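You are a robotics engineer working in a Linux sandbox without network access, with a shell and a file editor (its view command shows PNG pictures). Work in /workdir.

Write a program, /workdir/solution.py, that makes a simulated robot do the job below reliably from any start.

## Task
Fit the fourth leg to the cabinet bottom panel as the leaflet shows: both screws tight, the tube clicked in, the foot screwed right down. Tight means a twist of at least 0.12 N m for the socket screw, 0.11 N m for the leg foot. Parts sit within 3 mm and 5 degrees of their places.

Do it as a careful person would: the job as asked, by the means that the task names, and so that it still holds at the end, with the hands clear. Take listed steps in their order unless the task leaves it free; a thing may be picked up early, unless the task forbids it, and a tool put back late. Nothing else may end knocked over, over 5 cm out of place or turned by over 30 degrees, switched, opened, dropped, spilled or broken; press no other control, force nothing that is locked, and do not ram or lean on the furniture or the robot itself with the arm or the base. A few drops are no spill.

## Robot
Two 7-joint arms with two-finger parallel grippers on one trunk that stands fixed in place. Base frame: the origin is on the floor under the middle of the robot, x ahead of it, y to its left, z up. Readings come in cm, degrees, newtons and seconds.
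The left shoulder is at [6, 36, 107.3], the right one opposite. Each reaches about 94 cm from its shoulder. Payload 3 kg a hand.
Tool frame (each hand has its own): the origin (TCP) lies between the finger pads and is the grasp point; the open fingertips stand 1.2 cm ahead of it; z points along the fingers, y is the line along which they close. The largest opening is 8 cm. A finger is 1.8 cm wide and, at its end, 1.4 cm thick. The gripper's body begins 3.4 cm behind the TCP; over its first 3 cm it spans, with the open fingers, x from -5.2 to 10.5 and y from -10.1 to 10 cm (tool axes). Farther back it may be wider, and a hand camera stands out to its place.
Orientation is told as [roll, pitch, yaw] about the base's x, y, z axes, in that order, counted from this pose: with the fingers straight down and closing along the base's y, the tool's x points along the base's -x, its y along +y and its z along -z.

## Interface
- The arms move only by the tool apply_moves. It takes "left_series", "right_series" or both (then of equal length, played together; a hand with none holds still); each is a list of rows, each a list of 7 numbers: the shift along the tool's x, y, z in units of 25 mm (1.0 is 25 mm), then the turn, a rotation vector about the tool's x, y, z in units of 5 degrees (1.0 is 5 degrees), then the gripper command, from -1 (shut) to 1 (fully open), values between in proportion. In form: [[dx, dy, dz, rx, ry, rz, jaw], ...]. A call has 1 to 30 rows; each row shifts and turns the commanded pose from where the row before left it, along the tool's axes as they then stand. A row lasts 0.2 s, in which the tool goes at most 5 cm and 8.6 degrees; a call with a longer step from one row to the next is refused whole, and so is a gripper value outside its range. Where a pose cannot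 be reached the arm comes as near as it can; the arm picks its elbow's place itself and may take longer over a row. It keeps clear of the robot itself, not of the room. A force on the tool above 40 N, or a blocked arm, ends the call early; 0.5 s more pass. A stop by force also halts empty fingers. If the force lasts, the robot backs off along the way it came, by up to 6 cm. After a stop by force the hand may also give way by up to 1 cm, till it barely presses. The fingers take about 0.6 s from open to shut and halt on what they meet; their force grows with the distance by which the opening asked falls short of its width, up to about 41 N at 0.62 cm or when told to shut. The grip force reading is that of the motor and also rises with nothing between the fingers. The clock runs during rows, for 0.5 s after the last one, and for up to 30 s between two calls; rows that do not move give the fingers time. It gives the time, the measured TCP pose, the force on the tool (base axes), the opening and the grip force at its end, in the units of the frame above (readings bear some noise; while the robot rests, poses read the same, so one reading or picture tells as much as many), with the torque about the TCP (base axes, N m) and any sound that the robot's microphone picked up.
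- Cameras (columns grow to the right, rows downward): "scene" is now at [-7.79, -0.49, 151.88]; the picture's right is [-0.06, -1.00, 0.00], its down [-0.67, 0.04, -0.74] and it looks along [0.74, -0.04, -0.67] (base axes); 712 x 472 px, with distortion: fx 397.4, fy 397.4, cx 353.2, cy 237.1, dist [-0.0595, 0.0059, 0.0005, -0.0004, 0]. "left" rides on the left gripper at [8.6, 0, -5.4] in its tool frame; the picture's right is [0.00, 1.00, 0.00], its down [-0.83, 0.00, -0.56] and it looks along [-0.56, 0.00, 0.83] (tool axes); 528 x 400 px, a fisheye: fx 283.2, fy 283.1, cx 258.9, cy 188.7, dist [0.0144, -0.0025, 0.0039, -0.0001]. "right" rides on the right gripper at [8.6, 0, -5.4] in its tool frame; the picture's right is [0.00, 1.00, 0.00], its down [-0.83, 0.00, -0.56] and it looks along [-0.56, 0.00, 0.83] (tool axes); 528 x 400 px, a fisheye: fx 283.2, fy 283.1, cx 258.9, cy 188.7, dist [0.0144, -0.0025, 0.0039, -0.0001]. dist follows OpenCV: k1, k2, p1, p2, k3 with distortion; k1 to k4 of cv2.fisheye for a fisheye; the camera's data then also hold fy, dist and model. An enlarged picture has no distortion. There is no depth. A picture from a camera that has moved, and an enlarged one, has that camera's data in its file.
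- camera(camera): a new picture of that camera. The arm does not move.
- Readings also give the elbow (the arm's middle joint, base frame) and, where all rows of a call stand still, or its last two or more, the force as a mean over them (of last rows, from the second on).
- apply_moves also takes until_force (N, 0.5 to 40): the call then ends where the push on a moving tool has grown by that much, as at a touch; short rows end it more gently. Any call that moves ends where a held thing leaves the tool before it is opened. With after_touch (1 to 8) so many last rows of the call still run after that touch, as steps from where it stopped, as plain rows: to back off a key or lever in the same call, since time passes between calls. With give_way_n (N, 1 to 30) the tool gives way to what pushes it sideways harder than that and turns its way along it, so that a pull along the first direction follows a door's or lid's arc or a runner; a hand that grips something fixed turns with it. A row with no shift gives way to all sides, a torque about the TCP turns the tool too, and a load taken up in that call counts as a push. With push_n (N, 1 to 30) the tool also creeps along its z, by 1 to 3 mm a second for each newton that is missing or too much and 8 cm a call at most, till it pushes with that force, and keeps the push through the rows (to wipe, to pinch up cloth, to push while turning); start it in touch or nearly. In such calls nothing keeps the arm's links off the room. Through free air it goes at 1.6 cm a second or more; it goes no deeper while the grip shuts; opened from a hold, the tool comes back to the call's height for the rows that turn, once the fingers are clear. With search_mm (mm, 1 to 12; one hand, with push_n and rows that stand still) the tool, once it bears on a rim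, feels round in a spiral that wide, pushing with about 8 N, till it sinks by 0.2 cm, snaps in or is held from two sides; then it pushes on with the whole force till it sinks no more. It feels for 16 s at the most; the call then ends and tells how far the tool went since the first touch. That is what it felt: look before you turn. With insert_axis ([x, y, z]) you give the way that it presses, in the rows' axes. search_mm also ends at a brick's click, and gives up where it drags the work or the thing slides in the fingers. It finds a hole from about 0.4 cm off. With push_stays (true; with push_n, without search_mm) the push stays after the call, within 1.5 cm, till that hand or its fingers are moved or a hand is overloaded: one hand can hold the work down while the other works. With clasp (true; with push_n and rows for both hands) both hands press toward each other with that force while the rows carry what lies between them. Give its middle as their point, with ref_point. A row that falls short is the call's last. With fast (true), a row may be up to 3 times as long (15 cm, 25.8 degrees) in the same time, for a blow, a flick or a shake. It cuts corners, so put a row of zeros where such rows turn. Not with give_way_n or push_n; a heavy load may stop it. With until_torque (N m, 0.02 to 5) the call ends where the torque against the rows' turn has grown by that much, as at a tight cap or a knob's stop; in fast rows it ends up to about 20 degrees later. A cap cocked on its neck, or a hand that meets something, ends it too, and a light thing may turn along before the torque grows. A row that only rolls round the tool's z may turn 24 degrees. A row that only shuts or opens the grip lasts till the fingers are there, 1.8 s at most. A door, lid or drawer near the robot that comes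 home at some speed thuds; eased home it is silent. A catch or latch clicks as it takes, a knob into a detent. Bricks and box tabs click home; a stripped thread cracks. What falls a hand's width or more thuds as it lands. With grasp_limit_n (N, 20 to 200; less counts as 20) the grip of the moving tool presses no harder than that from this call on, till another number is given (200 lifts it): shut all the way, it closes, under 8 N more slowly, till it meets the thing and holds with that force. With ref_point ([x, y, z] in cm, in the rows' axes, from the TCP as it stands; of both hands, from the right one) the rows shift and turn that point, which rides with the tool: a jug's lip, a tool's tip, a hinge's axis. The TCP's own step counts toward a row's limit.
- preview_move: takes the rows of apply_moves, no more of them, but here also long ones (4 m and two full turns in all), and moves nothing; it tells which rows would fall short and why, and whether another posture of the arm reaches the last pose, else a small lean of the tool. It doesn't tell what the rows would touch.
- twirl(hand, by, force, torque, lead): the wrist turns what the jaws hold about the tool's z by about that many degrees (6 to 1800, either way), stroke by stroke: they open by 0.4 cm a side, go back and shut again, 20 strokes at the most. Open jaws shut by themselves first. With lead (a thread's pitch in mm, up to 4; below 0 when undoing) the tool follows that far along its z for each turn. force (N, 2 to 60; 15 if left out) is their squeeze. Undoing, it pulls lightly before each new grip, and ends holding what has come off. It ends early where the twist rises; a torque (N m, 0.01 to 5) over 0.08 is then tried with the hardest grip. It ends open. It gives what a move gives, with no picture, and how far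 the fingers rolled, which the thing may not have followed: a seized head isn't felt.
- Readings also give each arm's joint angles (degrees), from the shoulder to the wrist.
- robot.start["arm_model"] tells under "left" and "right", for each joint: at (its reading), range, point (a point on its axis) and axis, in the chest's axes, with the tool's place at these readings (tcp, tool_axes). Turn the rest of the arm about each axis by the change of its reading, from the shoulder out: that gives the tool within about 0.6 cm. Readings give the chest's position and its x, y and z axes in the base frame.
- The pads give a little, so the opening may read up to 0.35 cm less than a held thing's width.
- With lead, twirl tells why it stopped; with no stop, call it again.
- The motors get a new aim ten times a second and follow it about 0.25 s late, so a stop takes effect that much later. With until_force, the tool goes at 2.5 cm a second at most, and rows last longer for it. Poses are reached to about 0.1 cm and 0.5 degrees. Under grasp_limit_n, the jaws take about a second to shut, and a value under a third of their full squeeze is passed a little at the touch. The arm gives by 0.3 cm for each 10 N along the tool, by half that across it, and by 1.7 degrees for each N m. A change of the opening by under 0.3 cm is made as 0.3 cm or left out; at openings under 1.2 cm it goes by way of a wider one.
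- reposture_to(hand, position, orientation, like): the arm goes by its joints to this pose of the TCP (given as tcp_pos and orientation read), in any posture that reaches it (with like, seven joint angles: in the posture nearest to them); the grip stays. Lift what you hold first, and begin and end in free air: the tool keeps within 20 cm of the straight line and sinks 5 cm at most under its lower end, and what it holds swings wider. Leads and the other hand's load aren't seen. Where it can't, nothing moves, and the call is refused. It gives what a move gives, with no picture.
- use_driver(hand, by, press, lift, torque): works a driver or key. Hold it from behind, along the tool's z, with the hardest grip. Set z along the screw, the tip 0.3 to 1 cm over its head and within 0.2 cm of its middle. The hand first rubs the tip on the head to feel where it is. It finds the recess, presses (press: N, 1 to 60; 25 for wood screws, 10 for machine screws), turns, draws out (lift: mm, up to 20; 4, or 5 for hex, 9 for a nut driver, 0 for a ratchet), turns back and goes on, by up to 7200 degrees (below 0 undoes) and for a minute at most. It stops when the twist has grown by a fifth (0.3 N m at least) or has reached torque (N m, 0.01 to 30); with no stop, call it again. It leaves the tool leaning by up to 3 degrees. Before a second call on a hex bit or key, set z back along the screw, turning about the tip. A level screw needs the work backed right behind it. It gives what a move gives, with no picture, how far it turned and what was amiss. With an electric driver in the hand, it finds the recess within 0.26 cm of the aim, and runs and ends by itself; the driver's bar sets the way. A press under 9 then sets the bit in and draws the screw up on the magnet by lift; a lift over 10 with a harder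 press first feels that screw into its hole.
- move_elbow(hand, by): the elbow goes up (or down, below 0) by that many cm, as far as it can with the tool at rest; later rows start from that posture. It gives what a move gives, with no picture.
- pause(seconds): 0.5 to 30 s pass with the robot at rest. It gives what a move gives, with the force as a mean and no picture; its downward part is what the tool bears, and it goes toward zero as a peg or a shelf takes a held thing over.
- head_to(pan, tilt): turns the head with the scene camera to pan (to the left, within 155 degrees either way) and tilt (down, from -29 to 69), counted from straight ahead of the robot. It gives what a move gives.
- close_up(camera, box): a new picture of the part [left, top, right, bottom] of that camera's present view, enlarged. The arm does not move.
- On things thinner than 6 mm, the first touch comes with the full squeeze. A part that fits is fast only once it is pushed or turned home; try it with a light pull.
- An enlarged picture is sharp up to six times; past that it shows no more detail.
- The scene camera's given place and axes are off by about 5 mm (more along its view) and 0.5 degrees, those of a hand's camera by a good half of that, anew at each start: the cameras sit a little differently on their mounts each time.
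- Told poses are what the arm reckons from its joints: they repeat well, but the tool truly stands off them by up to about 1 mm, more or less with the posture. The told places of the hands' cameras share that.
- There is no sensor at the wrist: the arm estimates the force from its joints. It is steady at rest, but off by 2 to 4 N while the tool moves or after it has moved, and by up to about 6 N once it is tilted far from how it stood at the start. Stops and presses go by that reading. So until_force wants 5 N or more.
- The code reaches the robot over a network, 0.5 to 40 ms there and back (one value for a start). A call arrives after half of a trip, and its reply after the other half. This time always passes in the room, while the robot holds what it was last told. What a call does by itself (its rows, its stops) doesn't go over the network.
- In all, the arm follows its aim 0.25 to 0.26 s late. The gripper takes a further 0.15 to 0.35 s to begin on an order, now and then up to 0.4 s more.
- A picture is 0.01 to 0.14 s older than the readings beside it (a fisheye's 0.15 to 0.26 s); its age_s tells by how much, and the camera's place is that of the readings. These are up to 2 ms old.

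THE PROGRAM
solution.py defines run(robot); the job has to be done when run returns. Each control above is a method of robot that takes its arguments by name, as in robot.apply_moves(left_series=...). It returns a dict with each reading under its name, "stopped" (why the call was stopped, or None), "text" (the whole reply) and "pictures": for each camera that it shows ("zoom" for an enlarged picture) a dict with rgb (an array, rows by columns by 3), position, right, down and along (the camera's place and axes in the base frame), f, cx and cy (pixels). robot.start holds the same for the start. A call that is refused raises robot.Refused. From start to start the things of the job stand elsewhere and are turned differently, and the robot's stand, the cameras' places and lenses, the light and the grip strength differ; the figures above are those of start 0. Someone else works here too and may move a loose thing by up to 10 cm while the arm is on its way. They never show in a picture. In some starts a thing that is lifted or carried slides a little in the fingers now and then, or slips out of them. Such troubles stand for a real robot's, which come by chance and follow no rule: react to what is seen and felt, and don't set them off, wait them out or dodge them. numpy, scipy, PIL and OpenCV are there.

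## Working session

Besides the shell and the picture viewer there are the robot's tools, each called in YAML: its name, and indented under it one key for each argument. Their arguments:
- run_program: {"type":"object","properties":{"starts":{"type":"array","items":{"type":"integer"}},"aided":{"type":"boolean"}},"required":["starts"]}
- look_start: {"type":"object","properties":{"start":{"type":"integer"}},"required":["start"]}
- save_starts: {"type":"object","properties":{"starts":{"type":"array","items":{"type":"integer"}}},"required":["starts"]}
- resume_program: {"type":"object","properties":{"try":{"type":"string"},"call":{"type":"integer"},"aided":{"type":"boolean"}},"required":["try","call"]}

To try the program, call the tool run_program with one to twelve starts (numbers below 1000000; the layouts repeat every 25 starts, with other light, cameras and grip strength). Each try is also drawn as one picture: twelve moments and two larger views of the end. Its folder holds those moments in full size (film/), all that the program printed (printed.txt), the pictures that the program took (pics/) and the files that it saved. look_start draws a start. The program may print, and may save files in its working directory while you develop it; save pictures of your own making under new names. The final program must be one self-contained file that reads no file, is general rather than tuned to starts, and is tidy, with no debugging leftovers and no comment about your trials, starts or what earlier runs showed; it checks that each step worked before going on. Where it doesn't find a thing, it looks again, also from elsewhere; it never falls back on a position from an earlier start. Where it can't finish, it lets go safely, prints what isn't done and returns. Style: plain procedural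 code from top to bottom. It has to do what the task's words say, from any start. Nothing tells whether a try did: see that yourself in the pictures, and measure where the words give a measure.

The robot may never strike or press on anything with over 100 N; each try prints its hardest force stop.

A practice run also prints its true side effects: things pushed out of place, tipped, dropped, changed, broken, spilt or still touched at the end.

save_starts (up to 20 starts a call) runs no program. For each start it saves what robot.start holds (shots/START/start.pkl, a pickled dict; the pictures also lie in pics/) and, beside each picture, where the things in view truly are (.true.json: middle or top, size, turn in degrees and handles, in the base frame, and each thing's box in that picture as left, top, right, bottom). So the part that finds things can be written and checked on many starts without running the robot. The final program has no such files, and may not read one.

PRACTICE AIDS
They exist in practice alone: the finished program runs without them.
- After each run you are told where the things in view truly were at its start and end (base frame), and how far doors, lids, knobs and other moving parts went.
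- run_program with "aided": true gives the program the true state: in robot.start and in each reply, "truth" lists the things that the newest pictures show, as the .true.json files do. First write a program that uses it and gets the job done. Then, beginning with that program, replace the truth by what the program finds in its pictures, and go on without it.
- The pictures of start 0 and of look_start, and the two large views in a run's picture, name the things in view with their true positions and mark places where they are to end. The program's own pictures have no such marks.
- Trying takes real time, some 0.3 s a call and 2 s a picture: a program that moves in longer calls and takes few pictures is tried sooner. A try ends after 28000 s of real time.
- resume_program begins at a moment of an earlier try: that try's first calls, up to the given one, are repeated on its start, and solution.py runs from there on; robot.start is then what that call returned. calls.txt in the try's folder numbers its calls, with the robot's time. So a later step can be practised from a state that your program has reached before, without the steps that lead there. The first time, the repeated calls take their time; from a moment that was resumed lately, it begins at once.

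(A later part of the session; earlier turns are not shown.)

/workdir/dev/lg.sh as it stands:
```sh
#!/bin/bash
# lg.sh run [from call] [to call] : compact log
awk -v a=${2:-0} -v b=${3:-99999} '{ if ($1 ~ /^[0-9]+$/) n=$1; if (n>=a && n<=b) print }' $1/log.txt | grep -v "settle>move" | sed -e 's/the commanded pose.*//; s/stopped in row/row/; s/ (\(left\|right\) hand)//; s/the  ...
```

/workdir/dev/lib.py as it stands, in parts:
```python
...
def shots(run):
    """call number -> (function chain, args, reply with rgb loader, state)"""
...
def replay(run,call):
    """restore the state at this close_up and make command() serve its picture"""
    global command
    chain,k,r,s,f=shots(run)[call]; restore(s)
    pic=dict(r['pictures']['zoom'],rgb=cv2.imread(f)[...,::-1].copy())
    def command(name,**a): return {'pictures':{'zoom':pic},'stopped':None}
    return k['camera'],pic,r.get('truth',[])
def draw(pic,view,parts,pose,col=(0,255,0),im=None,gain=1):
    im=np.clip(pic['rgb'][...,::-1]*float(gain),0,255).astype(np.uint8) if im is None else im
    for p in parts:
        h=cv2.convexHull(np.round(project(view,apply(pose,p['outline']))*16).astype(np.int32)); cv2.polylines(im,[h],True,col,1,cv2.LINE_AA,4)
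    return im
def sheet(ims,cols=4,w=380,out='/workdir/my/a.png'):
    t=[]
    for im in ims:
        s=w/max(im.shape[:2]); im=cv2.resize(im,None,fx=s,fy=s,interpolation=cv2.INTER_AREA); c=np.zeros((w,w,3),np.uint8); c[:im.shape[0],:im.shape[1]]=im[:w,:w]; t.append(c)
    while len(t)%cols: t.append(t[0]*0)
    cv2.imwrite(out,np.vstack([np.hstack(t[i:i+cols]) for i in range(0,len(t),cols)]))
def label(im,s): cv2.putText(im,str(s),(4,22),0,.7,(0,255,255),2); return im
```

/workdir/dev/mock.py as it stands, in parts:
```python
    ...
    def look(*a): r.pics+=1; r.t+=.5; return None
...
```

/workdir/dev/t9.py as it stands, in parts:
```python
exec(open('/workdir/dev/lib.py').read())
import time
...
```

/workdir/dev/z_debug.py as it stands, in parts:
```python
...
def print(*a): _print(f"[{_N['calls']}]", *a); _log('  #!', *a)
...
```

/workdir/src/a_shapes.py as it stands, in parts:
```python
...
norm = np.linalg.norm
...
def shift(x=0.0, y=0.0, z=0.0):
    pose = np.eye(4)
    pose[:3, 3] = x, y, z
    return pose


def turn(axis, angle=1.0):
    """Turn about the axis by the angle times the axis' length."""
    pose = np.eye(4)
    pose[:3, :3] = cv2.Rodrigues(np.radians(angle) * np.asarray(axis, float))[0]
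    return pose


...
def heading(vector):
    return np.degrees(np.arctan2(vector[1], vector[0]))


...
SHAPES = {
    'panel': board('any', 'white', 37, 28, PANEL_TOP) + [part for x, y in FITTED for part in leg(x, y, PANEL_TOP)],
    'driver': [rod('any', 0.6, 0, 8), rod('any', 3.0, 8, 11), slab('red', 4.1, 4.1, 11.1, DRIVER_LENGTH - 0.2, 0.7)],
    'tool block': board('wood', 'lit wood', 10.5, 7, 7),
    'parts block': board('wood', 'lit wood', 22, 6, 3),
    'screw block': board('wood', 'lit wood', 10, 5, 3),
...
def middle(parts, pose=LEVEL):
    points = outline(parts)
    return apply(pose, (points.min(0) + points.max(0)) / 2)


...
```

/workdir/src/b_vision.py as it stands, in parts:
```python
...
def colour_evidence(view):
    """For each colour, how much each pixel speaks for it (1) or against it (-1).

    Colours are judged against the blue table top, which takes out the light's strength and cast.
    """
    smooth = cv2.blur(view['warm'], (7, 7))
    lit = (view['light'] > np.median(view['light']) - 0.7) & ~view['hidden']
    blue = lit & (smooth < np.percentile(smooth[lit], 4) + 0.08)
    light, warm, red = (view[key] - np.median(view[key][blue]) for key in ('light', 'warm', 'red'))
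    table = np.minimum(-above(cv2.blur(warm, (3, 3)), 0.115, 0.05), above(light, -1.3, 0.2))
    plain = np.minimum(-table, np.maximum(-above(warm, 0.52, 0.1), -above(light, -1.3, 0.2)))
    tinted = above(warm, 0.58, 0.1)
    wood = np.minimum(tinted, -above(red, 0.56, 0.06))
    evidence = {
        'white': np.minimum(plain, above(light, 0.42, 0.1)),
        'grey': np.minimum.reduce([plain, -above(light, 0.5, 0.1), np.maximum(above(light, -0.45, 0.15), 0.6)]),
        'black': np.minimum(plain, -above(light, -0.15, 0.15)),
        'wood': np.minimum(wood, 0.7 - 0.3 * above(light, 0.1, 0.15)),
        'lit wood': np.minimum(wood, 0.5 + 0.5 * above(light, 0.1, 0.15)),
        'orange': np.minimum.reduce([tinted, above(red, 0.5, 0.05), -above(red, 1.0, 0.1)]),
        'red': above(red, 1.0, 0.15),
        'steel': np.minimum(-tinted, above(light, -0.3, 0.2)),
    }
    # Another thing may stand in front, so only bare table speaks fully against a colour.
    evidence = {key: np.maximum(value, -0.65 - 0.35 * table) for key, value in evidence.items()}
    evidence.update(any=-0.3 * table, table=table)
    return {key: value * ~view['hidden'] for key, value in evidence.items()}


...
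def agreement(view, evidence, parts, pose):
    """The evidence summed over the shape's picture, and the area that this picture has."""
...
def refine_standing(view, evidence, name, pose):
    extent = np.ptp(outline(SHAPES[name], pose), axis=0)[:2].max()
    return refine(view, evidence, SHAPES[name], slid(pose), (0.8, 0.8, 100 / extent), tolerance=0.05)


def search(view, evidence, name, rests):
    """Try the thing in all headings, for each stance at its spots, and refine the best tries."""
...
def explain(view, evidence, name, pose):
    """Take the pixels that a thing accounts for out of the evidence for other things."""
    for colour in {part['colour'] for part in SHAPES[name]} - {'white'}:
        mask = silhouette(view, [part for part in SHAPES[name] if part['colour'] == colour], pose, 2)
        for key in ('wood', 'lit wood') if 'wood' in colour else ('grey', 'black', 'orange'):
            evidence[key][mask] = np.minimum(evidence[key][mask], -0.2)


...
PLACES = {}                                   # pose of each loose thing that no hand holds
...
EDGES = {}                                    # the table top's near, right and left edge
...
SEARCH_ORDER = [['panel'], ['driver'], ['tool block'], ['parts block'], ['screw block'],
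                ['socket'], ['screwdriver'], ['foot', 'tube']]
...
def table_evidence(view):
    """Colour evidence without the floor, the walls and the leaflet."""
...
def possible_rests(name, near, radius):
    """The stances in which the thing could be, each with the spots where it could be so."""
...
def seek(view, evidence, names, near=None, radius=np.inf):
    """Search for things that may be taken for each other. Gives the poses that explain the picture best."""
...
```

run_program:
  starts: [122,123,124,125,127,128,129,130]
  aided: true

```text
start 122: the program ran to its end; ended at 40 s after 34 calls; force stops 0; side effects: none; picture: runs/035_start122/film.png
truly, at the start (base frame, cm): cabinet bottom panel middle [83.5, 24.1, 80.1], turned -95.0 degrees; leg socket middle [70.1, -8.4, 77.8], turned -95.0 degrees; leg tube middle [77.2, -32.1, 75.7], turned -21.0 degrees; leg foot middle [60.1, -21.8, 76.0], turned -133.0 degrees; cross screwdriver middle [60.5, 27.8, 75.5], turned -98.0 degrees; leg parts block middle [69.6, -14.4, 75.5], turned -95.0 degrees; electric cross screwdriver middle [89.4, -14.0, 89.9], turned -90.0 degrees; screw block middle [78.2, -13.8, 75.5], turned -93.0 degrees; way bar (green end pushed in: it drives in; red: o middle [88.9, -14.0, 84.8], slid to 0.5 (shut -0.5, open 0.5)
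truly, at the end (base frame, cm): cabinet bottom panel middle [83.5, 24.1, 80.1], turned -95.0 degrees; leg socket middle [70.1, -8.4, 77.8], turned -95.0 degrees; socket screw middle [78.3, -11.3, 77.2], turned 87.0 degrees; socket screw middle [78.1, -16.3, 77.2], turned 87.0 degrees; leg tube middle [77.2, -32.1, 75.7], turned -21.0 degrees; leg foot middle [60.1, -21.8, 76.0], turned -133.0 degrees; cross screwdriver middle [60.5, 27.8, 75.5], turned -98.0 degrees
truly, parts that move: way bar (green end pushed in: it drives in; red: o slides from -5 (shut) to 5 (open) mm: 5 at the start, 5 to 5 on the way, 5 at the end; electric cross screwdriver shaft turns from 0 (shut) to 360 (open) degrees: 0 at the start, 0 to 0 on the way, 0 at the end
[27] Trouble: no hand can move the socket
[31] Trouble: no hand can move the socket
[32] Trouble: no hand can move the socket
[33] Trouble: no hand can move the socket
[34] Trouble: no hand can move the socket
[34] Not done: seat the socket; stand the screws in their holes

start 123: the program ran to its end; ended at 166 s after 152 calls; force stops 0; side effects: none; picture: runs/035_start123/film.png
truly, at the start (base frame, cm): cabinet bottom panel middle [82.0, 18.2, 80.1], turned -85.0 degrees; leg socket middle [69.0, -16.0, 77.8], turned -90.0 degrees; leg tube middle [78.9, -24.5, 75.7], turned -146.0 degrees; leg foot middle [60.7, -30.3, 76.0], turned -143.0 degrees; cross screwdriver middle [60.1, 28.7, 75.5], turned -95.0 degrees; leg parts block middle [69.0, -22.0, 75.5], turned -90.0 degrees; electric cross screwdriver middle [89.4, -19.0, 89.9], turned -90.0 degrees; way bar (green end pushed in: it drives in; red: o middle [88.9, -19.0, 84.8], slid to 0.5 (shut -0.5, open 0.5); screw block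 middle [77.5, -9.8, 75.5], turned -73.0 degrees; electric cross screwdriver shaft middle [89.5, -19.0, 79.5], turned to 0.0 degrees (shut 0.0, open 360.0); tool block middle [89.5, -19.0, 77.5], turned -90.0 degrees
truly, at the end (base frame, cm): cabinet bottom panel middle [82.0, 18.3, 80.1], turned -85.0 degrees; leg socket middle [74.0, 5.5, 76.7], turned -85.0 degrees; socket screw middle [79.2, 4.2, 76.3], turned -110.0 degrees; leg tube middle [78.9, -24.5, 75.7], turned -146.0 degrees; leg foot middle [60.7, -30.3, 76.0], turned -143.0 degrees; cross screwdriver middle [60.1, 28.7, 75.5], turned -95.0 degrees
truly, parts that move: way bar (green end pushed in: it drives in; red: o slides from -5 (shut) to 5 (open) mm: 5 at the start, 5 to 5 on the way, 5 at the end; electric cross screwdriver shaft turns from 0 (shut) to 360 (open) degrees: 0 at the start, 0 to 0 on the way, 0 at the end
[120] T the screw slipped out of the left hand
[129] [74.33  2.22 74.  ] [([79.2, 4.2, 76.3], 80, -110.0), ([73.7, 8.8, 76.9], 0, 115.0)]
[137] T there is no screw in the block
[146] [74.33  2.22 74.  ] [([79.2, 4.2, 76.3], 80, -110.0), ([73.7, 8.8, 76.9], 0, 115.0)]
[152] The leg is fitted.

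start 124: the program ran to its end; ended at 168 s after 159 calls; force stops 0; side effects: none; picture: runs/035_start124/film.png
truly, at the start (base frame, cm): cabinet bottom panel middle [83.5, 20.3, 80.1], turned -80.0 degrees; leg socket middle [64.4, -14.2, 77.8], turned -76.0 degrees; socket screw middle [76.8, -5.5, 77.2], turned 79.0 degrees; socket screw middle [75.9, -10.4, 77.2], turned 79.0 degrees; leg tube middle [88.8, -32.9, 75.7], turned -37.0 degrees; leg foot middle [65.2, -34.4, 76.0], turned -151.0 degrees; cross screwdriver middle [59.4, 29.7, 75.5], turned -94.0 degrees; leg parts block middle [65.9, -20.0, 75.5], turned -76.0 degrees; screw block middle [76.4, -7.9, 75.5], turned -101.0 degrees
truly, at the end (base frame, cm): cabinet bottom panel middle [80.7, 21.6, 80.1], turned -80.0 degrees; leg socket middle [74.0, 8.3, 76.7], turned -80.0 degrees; socket screw middle [77.0, 16.7, 76.3], turned 111.0 degrees; socket screw middle [83.1, 23.9, 76.3], turned 115.0 degrees; leg tube middle [88.8, -32.9, 75.7], turned -37.0 degrees; leg foot middle [65.2, -34.4, 76.0], turned -151.0 degrees; cross screwdriver middle [59.4, 29.7, 75.5], turned -94.0 degrees
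truly, parts that move: way bar (green end pushed in: it drives in; red: o slides from -5 (shut) to 5 (open) mm: 5 at the start, 5 to 5 on the way, 5 at the end; electric cross screwdriver shaft turns from 0 (shut) to 360 (open) degrees: 0 at the start, 0 to 0 on the way, 0 at the end
[111] T the screw slipped out of the left hand
[120] [75.42 14.05 74.  ] [([77.0, 16.7, 76.3], 80, 111.0), ([61.9, -2.7, 77.3], 14, 79.0)]
[144] T the screw slipped out of the left hand
[153] [82.36 22.84 74.  ] [([77.0, 16.7, 76.3], 80, 111.0), ([83.1, 23.9, 76.3], 80, 115.0)]
[159] The leg is fitted.

start 125: the program ran to its end; ended at 156 s after 138 calls; force stops 0; side effects: none; picture: runs/035_start125/film.png
truly, at the start (base frame, cm): cabinet bottom panel middle [84.4, 20.8, 80.1], turned -82.0 degrees; leg socket middle [64.5, -19.5, 77.8], turned -91.0 degrees; socket screw middle [73.1, -15.9, 77.2], turned 121.0 degrees; socket screw middle [75.7, -20.2, 77.2], turned 121.0 degrees; leg tube middle [88.7, -39.9, 75.7], turned 27.0 degrees; leg foot middle [64.3, -39.0, 75.9], turned -167.0 degrees; leg parts block middle [64.4, -25.5, 75.5], turned -91.0 degrees; cross screwdriver middle [63.6, 10.7, 75.5], turned -87.0 degrees; screw block middle [74.4, -18.1, 75.5], turned -59.0 degrees; electric cross screwdriver middle [89.4, -24.0, 89.9], turned -90.0 degrees; way bar (green end pushed in: it drives in; red: o middle [88.9, -24.0, 84.8], slid to 0.5 (shut -0.5, open 0.5); electric cross screwdriver shaft middle [89.5, -24.0, 79.5], turned to 0.0 degrees (shut 0.0, open 360.0); tool block middle [89.5, -24.0, 77.5], turned -90.0 degrees
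truly, at the end (base frame, cm): cabinet bottom panel middle [82.5, 23.3, 80.1], turned -82.0 degrees; leg socket middle [75.2, 10.3, 76.7], turned -82.0 degrees; socket screw middle [75.6, 7.0, 76.9], turned 99.0 degrees; socket screw middle [74.7, 13.5, 76.9], turned 97.0 degrees; leg tube middle [88.7, -39.9, 75.7], turned 27.0 degrees; leg foot middle [64.3, -39.0, 75.9], turned -167.0 degrees
truly, parts that move: way bar (green end pushed in: it drives in; red: o slides from -5 (shut) to 5 (open) mm: 5 at the start, 5 to 5 on the way, 5 at the end; electric cross screwdriver shaft turns from 0 (shut) to 360 (open) degrees: 0 at the start, 0 to 0 on the way, 0 at the end
[138] The leg is fitted.

start 127: the program ran to its end; ended at 222 s after 167 calls; force stops 0; side effects: none; picture: runs/035_start127/film.png
truly, at the start (base frame, cm): cabinet bottom panel middle [84.5, 25.3, 80.1], turned 92.0 degrees; leg socket middle [70.3, -23.0, 77.8], turned -91.0 degrees; socket screw middle [70.2, -6.0, 77.2], turned 75.0 degrees; socket screw middle [68.9, -10.9, 77.2], turned 75.0 degrees; leg tube middle [79.8, -19.9, 75.7], turned -36.0 degrees; leg foot middle [61.9, -32.6, 76.0], turned -15.0 degrees; electric cross screwdriver middle [89.4, -24.0, 89.9], turned -90.0 degrees; leg parts block middle [70.2, -29.0, 75.5], turned -91.0 degrees; cross screwdriver middle [63.5, 11.4, 75.5], turned -99.0 degrees; way bar (green end pushed in: it drives in; red: o middle [88.9, -24.0, 84.8], slid to 0.5 (shut -0.5, open 0.5); screw block middle [69.5, -8.5, 75.5], turned -105.0 degrees; electric cross screwdriver shaft middle [89.5, -24.0, 79.5], turned to 0.0 degrees (shut 0.0, open 360.0); tool block middle [89.5, -24.0, 77.5], turned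 -90.0 degrees
truly, at the end (base frame, cm): cabinet bottom panel middle [71.8, 31.5, 80.1], turned 92.0 degrees; leg socket middle [80.3, 43.8, 76.7], turned -88.0 degrees; socket screw middle [78.3, 15.1, 76.3], turned 162.0 degrees; socket screw middle [74.9, 36.6, 76.3], turned 83.0 degrees; leg tube middle [79.8, -19.9, 75.7], turned -36.0 degrees; leg foot middle [61.9, -32.6, 76.0], turned -15.0 degrees; cross screwdriver middle [69.7, 53.9, 75.5], turned -12.0 degrees
truly, parts that move: way bar (green end pushed in: it drives in; red: o slides from -5 (shut) to 5 (open) mm: 5 at the start, 5 to 5 on the way, 5 at the end; electric cross screwdriver shaft turns from 0 (shut) to 360 (open) degrees: 0 at the start, 0 to 0 on the way, 0 at the end
[117] T the screw slipped out of the left hand
[126] [76.46 26.67 74.  ] [([78.3, 15.1, 76.3], 80, 162.0), ([68.9, -10.9, 77.2], 0, 75.0)]
[152] T the screw slipped out of the left hand
[161] [72.12 33.43 74.  ] [([78.3, 15.1, 76.3], 80, 162.0), ([74.9, 36.6, 76.3], 79, 83.0)]
[167] The leg is fitted.

start 128: the program ran to its end; ended at 164 s after 144 calls; force stops 0; side effects: none; picture: runs/035_start128/film.png
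truly, at the start (base frame, cm): cabinet bottom panel middle [84.3, 28.1, 80.1], turned -79.0 degrees; leg socket middle [68.2, -6.1, 77.8], turned -88.0 degrees; socket screw middle [78.6, 2.3, 77.2], turned 81.0 degrees; socket screw middle [77.8, -2.6, 77.2], turned 81.0 degrees; leg tube middle [76.7, -30.9, 75.7], turned 144.0 degrees; leg foot middle [59.1, -22.8, 76.0], turned -114.0 degrees; cross screwdriver middle [61.1, 25.4, 75.5], turned -99.0 degrees; electric cross screwdriver middle [89.4, -14.0, 89.9], turned -90.0 degrees; leg parts block middle [68.4, -12.1, 75.5], turned -88.0 degrees; way bar (green end pushed in: it drives in; red: o middle [88.9, -14.0, 84.8], slid to 0.5 (shut -0.5, open 0.5); electric cross screwdriver shaft middle [89.5, -14.0, 79.5], turned to 0.0 degrees (shut 0.0, open 360.0); tool block middle [89.5, -14.0, 77.5], turned -90.0 degrees; screw block middle [78.2, -0.2, 75.5], turned -99.0 degrees
truly, at the end (base frame, cm): cabinet bottom panel middle [84.3, 28.1, 80.1], turned -79.0 degrees; leg socket middle [77.6, 14.7, 76.7], turned -80.0 degrees; socket screw middle [78.9, 9.4, 76.3], turned 73.0 degrees; socket screw middle [77.0, 17.9, 76.9], turned 100.0 degrees; leg tube middle [76.7, -30.9, 75.7], turned 144.0 degrees; leg foot middle [59.1, -22.8, 76.0], turned -114.0 degrees
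truly, parts that move: way bar (green end pushed in: it drives in; red: o slides from -5 (shut) to 5 (open) mm: 5 at the start, 5 to 5 on the way, 5 at the end; electric cross screwdriver shaft turns from 0 (shut) to 360 (open) degrees: 0 at the start, 0 to 0 on the way, 0 at the end
[112] T the screw slipped out of the left hand
[121] [78.99  9.95 74.  ] [([78.9, 9.4, 76.3], 80, 73.0), ([77.0, 17.9, 76.9], 0, 100.0)]
[129] T there is no screw in the block
[138] [78.99  9.95 74.  ] [([78.9, 9.4, 76.3], 80, 73.0), ([77.0, 17.9, 76.9], 0, 100.0)]
[144] The leg is fitted.

start 129: the program ran to its end; ended at 133 s after 124 calls; force stops 0; side effects: none; picture: runs/035_start129/film.png
truly, at the start (base frame, cm): cabinet bottom panel middle [84.6, 28.5, 80.1], turned -83.0 degrees; leg socket middle [68.3, -10.3, 77.8], turned -89.0 degrees; socket screw middle [77.4, -0.2, 77.2], turned 87.0 degrees; socket screw middle [77.2, -5.2, 77.2], turned 87.0 degrees; leg tube middle [85.7, -25.8, 75.7], turned -127.0 degrees; leg foot middle [59.5, -24.4, 76.0], turned -19.0 degrees; cross screwdriver middle [62.1, 17.7, 75.5], turned -84.0 degrees; leg parts block middle [68.4, -16.3, 75.5], turned -89.0 degrees; screw block middle [77.3, -2.7, 75.5], turned -93.0 degrees; electric cross screwdriver middle [89.4, -14.0, 89.9], turned -90.0 degrees; way bar (green end pushed in: it drives in; red: o middle [88.9, -14.0, 84.8], slid to 0.5 (shut -0.5, open 0.5); electric cross screwdriver shaft middle [89.5, -14.0, 79.5], turned to 0.0 degrees (shut 0.0, open 360.0); tool block middle [89.5, -14.0, 77.5], turned -90.0 degrees
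truly, at the end (base frame, cm): cabinet bottom panel middle [84.7, 28.5, 80.1], turned -83.0 degrees; leg socket middle [77.3, 15.4, 76.7], turned -82.0 degrees; socket screw middle [77.7, 12.2, 76.9], turned 97.0 degrees; socket screw middle [76.9, 18.7, 76.9], turned 97.0 degrees; leg tube middle [85.7, -25.8, 75.7], turned -127.0 degrees; leg foot middle [59.5, -24.4, 76.0], turned -19.0 degrees
truly, parts that move: way bar (green end pushed in: it drives in; red: o slides from -5 (shut) to 5 (open) mm: 5 at the start, 5 to 5 on the way, 5 at the end; electric cross screwdriver shaft turns from 0 (shut) to 360 (open) degrees: 0 at the start, 0 to 0 on the way, 0 at the end
[124] The leg is fitted.

start 130: the program ran to its end; ended at 139 s after 127 calls; force stops 0; side effects: none; picture: runs/035_start130/film.png
truly, at the start (base frame, cm): cabinet bottom panel middle [83.3, 30.8, 80.1], turned -93.0 degrees; leg socket middle [68.1, -6.0, 77.8], turned -98.0 degrees; socket screw middle [76.9, -5.0, 77.2], turned 116.0 degrees; socket screw middle [79.0, -9.5, 77.2], turned 116.0 degrees; leg tube middle [80.1, -23.1, 75.7], turned 156.0 degrees; leg foot middle [67.6, -26.8, 76.0], turned 48.0 degrees; cross screwdriver middle [62.7, 31.4, 75.5], turned -95.0 degrees; leg parts block middle [67.3, -11.9, 75.5], turned -98.0 degrees; electric cross screwdriver middle [89.4, -14.0, 89.9], turned -90.0 degrees; screw block middle [78.0, -7.2, 75.5], turned -64.0 degrees; way bar (green end pushed in: it drives in; red: o middle [88.9, -14.0, 84.8], slid to 0.5 (shut -0.5, open 0.5)
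truly, at the end (base frame, cm): cabinet bottom panel middle [83.3, 30.8, 80.1], turned -93.0 degrees; leg socket middle [73.8, 19.2, 76.7], turned -93.0 degrees; socket screw middle [73.6, 15.9, 76.9], turned 84.0 degrees; socket screw middle [73.9, 22.5, 76.9], turned 136.0 degrees; leg tube middle [80.1, -23.1, 75.7], turned 156.0 degrees; leg foot middle [67.6, -26.8, 76.0], turned 48.0 degrees; cross screwdriver middle [62.7, 31.4, 75.5], turned -95.0 degrees
truly, parts that move: way bar (green end pushed in: it drives in; red: o slides from -5 (shut) to 5 (open) mm: 5 at the start, 5 to 5 on the way, 5 at the end; electric cross screwdriver shaft turns from 0 (shut) to 360 (open) degrees: 0 at the start, 0 to 0 on the way, 0 at the end
[127] The leg is fitted.
```

```bash
cd /workdir && cat > dev/t10.py <<'EOF'
exec(open('/workdir/dev/lib.py').read())
ims=[]
for s in (123,124,127,128):
    S=shots(f'035/{s}')
    cs=[c for c in S if S[c][0].strip()=='look']
    print(s,cs)
    for c in cs[:3]:
        cam,pic,tr=replay(f'035/{s}',c); print(pic['rgb'].shape); ims.append(label(pic['rgb'][...,::-1].copy(),f'{s}/{c}'))
sheet(ims,3,500)
EOF
python3 dev/t10.py; W=200 dev/lg.sh runs/035_start122 0 40 | cut -c1-200 | tail -32
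```

```text
123 [125, 129, 133, 142, 146, 150]
(475, 712, 3)
(528, 528, 3)
(528, 528, 3)
124 [116, 120, 124, 149, 153, 157]
(475, 712, 3)
(528, 528, 3)
(528, 528, 3)
127 [122, 126, 130, 157, 161, 165]
(475, 712, 3)
(528, 528, 3)
(528, 528, 3)
128 [117, 121, 125, 134, 138, 142]
(475, 712, 3)
(528, 528, 3)
(528, 528, 3)
7 t7 find_things>survey>look close_up
9 t12 align_head_camera>go_to_any>travel L [73.49 12.36 94.99] [0 0 0] F[ 0 -1 1] w8.0 j[ 1 -1 60 20]
11 t13 align_head_camera>sight_holes>look close_up
 # seat [73.42 12.92 75.9 ] -94.94
#STEP bring the panel within reach call 11
#STEP measure the seat call 11
13 t14 calibrate_hand_camera>go>travel L [76.1 9.33 92.92] [ 0 0 10] F[-2 0 0] w8.0 j[ 0 0 63 31]
15 t15 calibrate_hand_camera>sight_holes>look close_up
 # seat [73.43 12.86 75.9 ] -94.93
17 t17 calibrate_hand_camera>go>travel L [73.57 12.9 80.94] [ 0 0 10] F[ 0 -1 0] w8.0 j[ 0 0 46 29]
19 t18 calibrate_hand_camera>sight_holes>look close_up
 # seat [73.39 12.97 75.9 ] -94.90
21 t23 calibrate_hand_camera>go>travel L [73.46 12.96 80.86] [ 0 0 -170] F[ 1 -2 0] w8.0 j[ 31 -33 51 -134]
23 t24 calibrate_hand_camera>sight_holes>look close_up
 # seat [73.47 12.82 75.9 ] -94.98
25 t25 calibrate_hand_camera>go>travel L [70.7 16.52 92.9 ] [ 0 0 -170] F[ 0 -2 0] w8.0 j[ 37 -26 56 -138]
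27 t26 calibrate_hand_camera>sight_holes>look close_up
 # seat [73.44 12.88 75.9 ] -94.94
 # fault [-0.11 -0.08 -0.22] [-0.32 0.11 0.27] [73.43 12.88 75.9 ]
#STEP seat the socket call 27
 #! Trouble: no hand can move the socket
28 t30 recover>move L [70.69 16.5 97.83] [ 0 0 -170] F[ 0 0 -1] w8.0 j[ 39 -23 62 -140]
30 t34 park>go>travel L [ 39.99 55.06 103.67] [ 0 0 -110] F[ 0 -1 2] w8.0 j[ 18 10 56 -147]
31 t34 recover>survey>look close_up
 #! Trouble: no hand can move the socket
32 t34 recover>survey>look close_up
 #! Trouble: no hand can move the socket
33 t34 recover>survey>look close_up
 #! Trouble: no hand can move the socket
34 t34 recover>survey>look close_up
 #! Trouble: no hand can move the socket
 #! Not done: seat the socket; stand the screws in their holes
```

View /workdir/my/a.png

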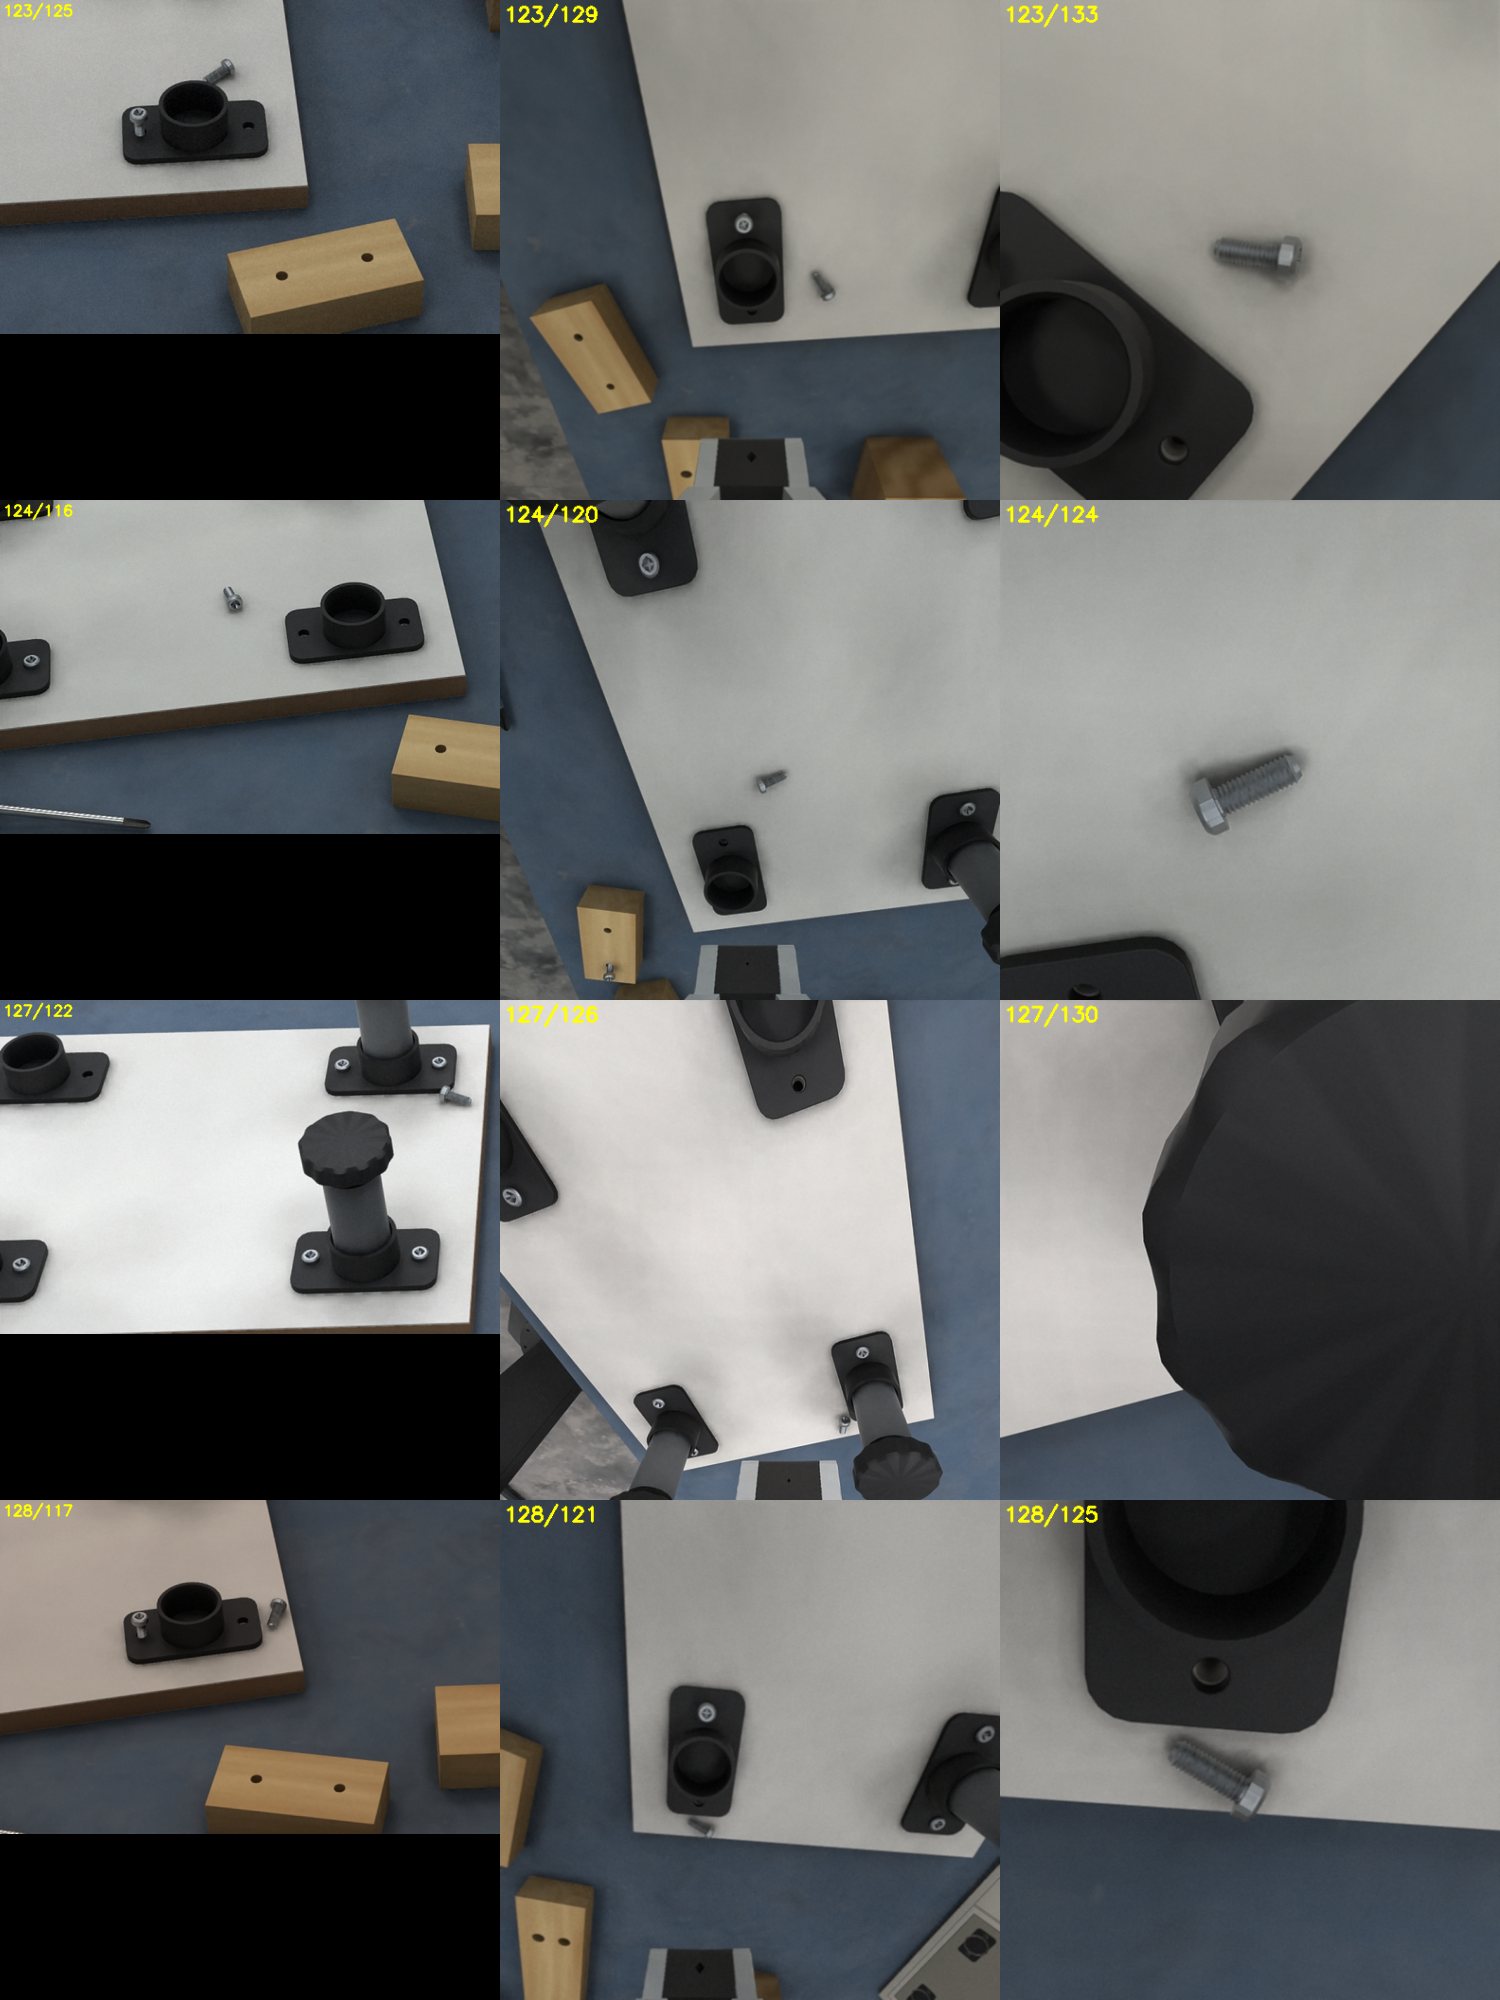

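```bash
cd /workdir && cat dev/mock.py | head -90; cat dev/plot.py | head -30
```

```text
"""kinematic mock: planning only, perception replaced by the world's poses"""
import sys,pickle,time,glob,traceback,numpy as np
SRC=''.join(open(f).read() for f in sorted(glob.glob('/workdir/src/[a-f]_*.py')))
W=pickle.load(open('/workdir/dev/worlds.pkl','rb')); S0=pickle.load(open('/workdir/shots/0/start.pkl','rb'))
def trial(s,seed=0,verbose=False):
    G={}; exec(compile(SRC,'src','exec'),G); g=type('g',(),{'__getattr__':lambda s,k:G[k]})()
    rng=np.random.default_rng(s*100+seed); th,edges,d0=W[s]; off=g.shift(*-d0)
    world={n:off@p for n,p in th.items()}
    if s==15: world['tube']=g.shift(80.7,-15.9,77.75)
    if s==12: world['foot']=g.shift(*g.middle(G['SHAPES']['foot'],world['foot'])[:2],74)
    if seed>1:
        for n in rng.choice(['tube','foot','screw block','screwdriver','parts block'],2,replace=False):
            for k in range(200):
                m=g.shift(*rng.uniform(-7,7,2)); pts=g.apply(m@world[n],g.thing_skin(n))
                if pts[:,0].min()>57 and pts[:,0].max()<100 and all(g.gaps(pts,G['SHAPES'][o],world[o]).min()>1 for o in world if o!=n and (n,o)!=('parts block','socket')):
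                    world[n]=m@world[n]
                    if n=='parts block': world['socket']=m@world['socket']
                    break
    axis=world["tube"][:3,2]*(1 if s==15 or seed%2==0 else -1)
    class R:
        Refused=ValueError; start=S0; t=0; log=[]
        def __init__(r):
            G['READINGS'].update(S0); r.p={h:g.tool(h) for h in('left','right')}; r.w={'left':8,'right':8}; r.j={h:S0[h+'_joint angles'][6] for h in r.p}; r.pics=0
        def out(r,stopped=None,**k):
            d=dict(stopped=stopped,**k)
            for h,p in r.p.items():
                d[h+'_tcp_pos']=p[:3,3].copy(); d[h+'_orientation']=G['Rotation'].from_matrix((p@G['DOWN'])[:3,:3]).as_euler('xyz',degrees=True)
                d[h+'_grip_width']=r.w[h]; d[h+'_moment']=[0,0,.3*(r.w[h]<5.5)]; d[h+'_force']=[0,0,0]; d[h+'_joint angles']=[0]*6+[r.j[h]]
            return d
        def play(r,h,rows):
            p=r.p[h]; j=r.j[h]; bad=None
            for w in rows:
                p=p@g.shift(*np.array(w[:3])*2.5)@g.turn(np.array(w[3:6])*5); j=g.posture(h,p,j)[1]
                if g.stretch(h,p)>71.9 or not -209<j<119: bad=(p[:3,3],g.stretch(h,p),j)
            return p,j,bad
        def preview_move(r,**k):
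            h=[x for x in k][0].split('_')[0]; return {'stopped':None,**({h+' hand would fall short':1} if r.play(h,k[h+'_series'])[2] else {})}
        def apply_moves(r,**k):
            h='left' if 'left_series' in k else 'right'; rows=k[h+'_series']; r.t+=.5+.2*len(rows)
            for w in rows: assert np.linalg.norm(w[:3])<=2 and np.linalg.norm(w[3:6])<=1.72,('row too long',w)
            p,j,bad=r.play(h,rows)
            if bad: print('  out of reach',h,bad)
            fr=[f.name for f in traceback.extract_stack()]; stop=None
            if 'search_mm' in k: p=g.shift(z=-1.15)@p
            elif 'until_force' in k and ('lower_into' in fr or 'set_down' in fr): p=g.shift(z=.5 if 'lower_into' in fr else 1)@p; stop='force'
            r.p[h],r.j[h]=p,j
            if rows[-1][6]>-1: r.w[h]=(rows[-1][6]+1)*4
            elif 'grip' in fr: r.w[h]=G['GRIPS'][[f for f,_ in traceback.walk_stack(None) if f.f_code.co_name=='grip'][0].f_locals['name']][1]
            return r.out(stop,heard='snap')
        def use_driver(r,**k): r.t+=25; r.p['left']=g.shift(z=-1.8)@r.p['left']; return r.out('the twist has grown')
        def twirl(r,**k): r.t+=k['by']/16; r.p['left']=g.shift(z=-.6)@r.p['left']; return r.out('too hard',**{'fingers rolled':730})
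        def reposture_to(r,**k): return r.out()
        def head_to(r,**k): return r.out()
        def camera(r,**k): return {'stopped':None,'pictures':S0['pictures']}
    r=R()
    def look(*a): r.pics+=1; r.t+=.5; return None
    def survey():
        for h in G['SIDE']: g.park(h)
        G['EDGES'].update(near=edges['near']-d0[0],left=edges['left']-d0[1],right=edges['right']-d0[1]); look()
        for n in g.loose(world): G['PLACES'].setdefault(n,world[n])
    def sight_holes(): look(); return None,None
    def sight_screw(h,st): look()
    def cal():
        try: cal0()
        except (TypeError,AttributeError): pass
    cal0=G['calibrate_hand_camera']; ml0=G['measure_load']
    def ml():
        try: ml0()
        except TypeError: pass
    G.update(look=look,survey=survey,sight=lambda h,n:look(),sight_holes=sight_holes,sight_screw=sight_screw,fit_socket=lambda v,e:(e,1),measure_load=ml,
             fit_tube_end=lambda v,e,rings:float((e[:3,2]@axis>0)==(len(rings)==3)))
    G['take'].__defaults__=(None,G['sight'],4.0); G['drag'].__defaults__=(G['sight'],); G['STEPS'][2]=(G['STEPS'][2][0],cal,True)
    notes=[]; G['print']=lambda *a:notes.append(' '.join(map(str,a)))
    for fn in('take','set_down','drag_panel'):
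        def wrapf(f,fn=fn):
            def h(*a,**k):
                x=f(*a,**k)
                if fn=='take' and x:
                    p=g.tool(x); notes.append(f"{x[0].upper()}:{a[0]}/{g.angle_between(p[:3,2],-g.Z):.0f}"+(f"r{np.degrees(np.arcsin(p[2,1])):.0f}" if abs(p[2,1])>.05 else '')+('(x%.0f,z%.1f)'%tuple(np.linalg.inv(G['HELD'][x][1])[[0,2],3]) if a[0].endswith('block') else ''))
                if fn=='set_down' and verbose: notes.append(f'@{g.tool(a[0])[:2,3].round()}')
                return x
            return h
        G[fn]=wrapf(G[fn])
    t0=time.time()
    try: G['run'](r)
    except Exception: notes.append(traceback.format_exc()[-700:])
    bad=any('Trouble' in n or 'Error' in n for n in notes)
    return f"{'BAD' if bad else 'ok '} {s}/{seed} sim{r.t:.0f} pics{r.pics} cpu{time.time()-t0:.0f} "+' '.join(dict.fromkeys(notes) if bad else notes),G
def one(a): return trial(*a)[0]
if __name__=='__main__':
import cv2,numpy as np
def plot(G,marks=()):
    im=np.full((330,760,3),230,np.uint8); f=lambda p:np.c_[(70-p[:,1])*6,(106-p[:,0])*6].astype(np.int32)
    E=G['EDGES']; cv2.polylines(im,[f(np.array([[E['near'],E['left']],[E['near'],E['right']],[101,E['right']],[101,E['left']]]))],True,(150,0,0))
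    for y in(36,-36): cv2.circle(im,tuple(f(np.array([[6,y]]))[0].tolist()),78*6,(0,150,0))
    for n,p in G['PLACES'].items():
        for part in G['SHAPES'][n]: cv2.polylines(im,[cv2.convexHull(f(G['apply'](p,part['outline'])))],True,(0,0,0))
    for p in marks: cv2.circle(im,tuple(f(np.array([p[:2]]))[0].tolist()),2,(0,0,255),-1)
    return im
```

```bash
cd /workdir && cat > dev/t11.py <<'EOF'
exec(open('/workdir/dev/lib.py').read())
ims=[]
for run,c in (('035/122',31),('031/111',76)):
    cam,pic,tr=replay(run,c)
    print(run,{n:(middle(SHAPES[n],p).round(1),round(heading(p[:3,0]))) for n,p in PLACES.items()},EDGES)
    ims.append(pic['rgb'][110:400,150:650,::-1].copy())
cv2.imwrite('/workdir/my/a.png',np.hstack(ims))
EOF
python3 dev/t11.py
```

```text
035/122 {'panel': (array([83.3, 24.2, 80.1]), -95), 'driver': (array([ 89.2, -13.7,  85.5]), -7), 'tool block': (array([ 89.8, -13.7,  77.5]), -90), 'parts block': (array([ 74.3, -16.4,  75.5]), -142), 'screw block': (array([69.7, -8.4, 75.5]), -92), 'socket': (array([72.4, -8.3, 76.2]), 74), 'screwdriver': (array([59.5, 28. , 75.5]), 80), 'foot': (array([ 60.3, -21.7,  76. ]), 94), 'tube': (array([ 77.8, -32.1,  75.7]), -160)} {'near': np.float64(55.02947615893521), 'right': np.float64(-51.45483165733914), 'left': np.float64(70.80364470564119)}
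031/111 {'panel': (array([81.7, 24. , 80.1]), -84), 'driver': (array([ 87.6, -13.3,  85.5]), -97), 'tool block': (array([ 89.2, -13.5,  77.5]), -90), 'screw block': (array([79.1, -8.9, 75.5]), 72), 'screwdriver': (array([60.8, 26.6, 75.5]), 82), 'foot': (array([ 71.4, -29.2,  75.9]), -4), 'tube': (array([ 82.3, -26.4,  75.7]), 140), 'parts block': (array([ 64. , -21.1,  75.5]), -102)} {'near': np.float64(55.41909741726004), 'right': np.float64(-50.106290055065706), 'left': np.float64(70.844730389029)}
```

View /workdir/my/a.png

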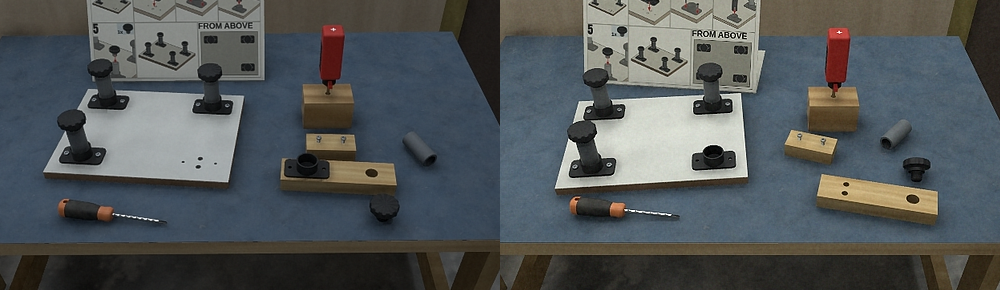

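```bash
cd /workdir && cat > dev/t12.py <<'EOF'
"""first survey of each run, from scratch, against the truth"""
import sys,glob,multiprocessing as mp
NAMES = {'panel': 'cabinet bottom panel', 'driver': 'electric cross screwdriver', 'tool block': 'tool block', 'parts block': 'leg parts block',
          'screw block': 'screw block', 'screwdriver': 'cross screwdriver', 'socket': 'leg socket', 'foot': 'leg foot', 'tube': 'leg tube'}
def one(run):
    G={}; exec(open('/workdir/dev/lib.py').read(),G); import time,numpy as np
    S=G['shots'](run); c=min(S)
    if 'find_things' not in S[c][0]: return None
    cam,pic,tr=G['replay'](run,c); G['park']=lambda h:None
    t0=time.time(); G['survey'](); out=[]; P=G['PLACES']
    T={t['name']:t for t in tr}
    if not T: return None
    mid=lambda n:G['apply'](P[n],[0,0,.85]) if n=='socket' else G['middle'](G['SHAPES'][n],P[n])
    off=mid('panel')-T[NAMES['panel']]['centre']; off[2]=0; worst=0
    for n,k in NAMES.items():
        if n not in P: out.append(f'{n} MISSING'+('' if k in T else '(hidden)')); continue
        if k not in T: continue
        e=mid(n)-off-T[k]['centre']; e=np.linalg.norm(e[:2 if n=='driver' else 3]); worst=max(worst,e if e<1.5 else 0)
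        a=abs(G['wrap'](G['heading'](P[n][:3,0])-T[k]['yaw'],180)) if 'block' in n or n in('panel','socket') else 0
        if e>1.5 and n!='driver' or a>10: out.append(f'{n} {e:.1f}cm {a:.0f}deg')
    return run.split('/')[-1],out,round(time.time()-t0,1),round(worst,2)
if __name__=='__main__':
    runs={r.split('start')[-1]:r for r in sorted(glob.glob('/workdir/runs/*_start*')) if glob.glob(r+'/state_2_0.pkl') and glob.glob(r+'/replies.pkl')}
    R=[r for r in mp.Pool(4).map(one,list(runs.values())) if r]
    for r in R:
        if r[1]: print(r)
    print(len(R),'runs; time',sum(r[2] for r in R)/len(R),'worst',sorted(r[3] for r in R)[-8:])
EOF
nproc; time python3 dev/t12.py; ls shots | tr '\n' ' '; head -20 dev/t1.py
```

```text
2
('023_start102', ['socket 1.2cm 12deg', 'tube 1.6cm 0deg'], 5.0, np.float64(1.36))
('031_start113', ['foot 2.0cm 0deg'], 5.5, np.float64(0.53))
('031_start115', ['tube 3.9cm 0deg'], 5.2, np.float64(1.28))
('035_start122', ['socket 3.4cm 11deg'], 5.1, np.float64(1.09))
('035_start125', ['foot 1.6cm 0deg'], 3.7, np.float64(0.72))
('035_start129', ['foot 1.9cm 0deg'], 3.9, np.float64(0.35))
30 runs; time 4.993333333333334 worst [np.float64(1.09), np.float64(1.14), np.float64(1.24), np.float64(1.28), np.float64(1.29), np.float64(1.34), np.float64(1.36), np.float64(1.42)]
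0 1 10 11 12 13 14 15 16 17 18 19 2 20 21 22 23 24 3 4 5 6 7 8 9 exec(open('/workdir/dev/lib.py').read())
for run in ('106','104'):
    R=pickle.load(open(f'/workdir/runs/023_start{run}/replies.pkl','rb'))
    READINGS.update(R[0][3]); cmd=tool('left'); M=None
    for n,name,k,r,s in R[:66]:
        READINGS.update(r)
        if name=='apply_moves' and 'left_series' in k:
            for row in k['left_series']: cmd=cmd@shift(*np.multiply(row[:3],2.5))@turn(row[3:6],5)
            print(n,len(k['left_series']),'meas-cmd',tool('left')[:3,3]-cmd[:3,3],turn_vector(tool('left')@inv(cmd)), 'STOP' if r['stopped'] else '')
            if r['stopped']: cmd=tool('left')
        if name=='close_up' and k['camera']=='left':
            M=pickle.loads(s)['MOUNTS']['left']; t=camera_pose(r['pictures']['zoom'])@inv(M)
            print('    cam-cmd',t[:3,3]-cmd[:3,3],turn_vector(t@inv(cmd)),' meas-cmd',tool('left')[:3,3]-cmd[:3,3])
real	0m43.114s
user	1m21.007s
sys	0m1.370s
```

```bash
cd /workdir && cat > dev/t13.py <<'EOF'
exec(open('/workdir/dev/lib.py').read())
cam,pic,tr=replay('035/122',7); park=lambda h:None
view=look('scene',np.array([(53,66,74),(53,-60,74),(95,0,98)])); ev=table_evidence(view)
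for names in SEARCH_ORDER[:3]:
    for n,p in seek(view,ev,names).items(): PLACES[n]=p; explain(view,ev,n,p)
def show(n,p): print(n,middle(SHAPES[n],p),round(heading(p[:3,0])),np.round(agreement(view,ev,SHAPES[n],p)))
p,_=search(view,ev,'parts block',possible_rests('parts block',None,np.inf)); show('parts block',p)
q,_=refine_standing(view,ev,'parts block',shift(69.6,-14.4,74)@turn(Z,-95)); show('parts block',q)
s,_=refine_standing(view,ev,'screw block',shift(78.2,-13.8,74)@turn(Z,-93)); show('screw block',s)
im=draw(pic,view,SHAPES['parts block'],p,gain=1.5); draw(pic,view,SHAPES['parts block'],q,(0,0,255),im)
e=[cv2.cvtColor(((ev[k]+1)*127).astype(np.uint8),cv2.COLOR_GRAY2BGR) for k in('wood','lit wood')]
cv2.imwrite('/workdir/my/a.png',cv2.resize(np.hstack([x[200:340,390:590] for x in [im]+e]),None,fx=2,fy=2))
EOF
python3 dev/t13.py
```

```text
parts block [ 74.3  -16.97  75.5 ] -142 [1466. 3254.]
parts block [ 69.68 -14.78  75.5 ] -95 [2031. 3570.]
screw block [ 78.26 -14.07  75.5 ] -93 [1013. 1293.]
```

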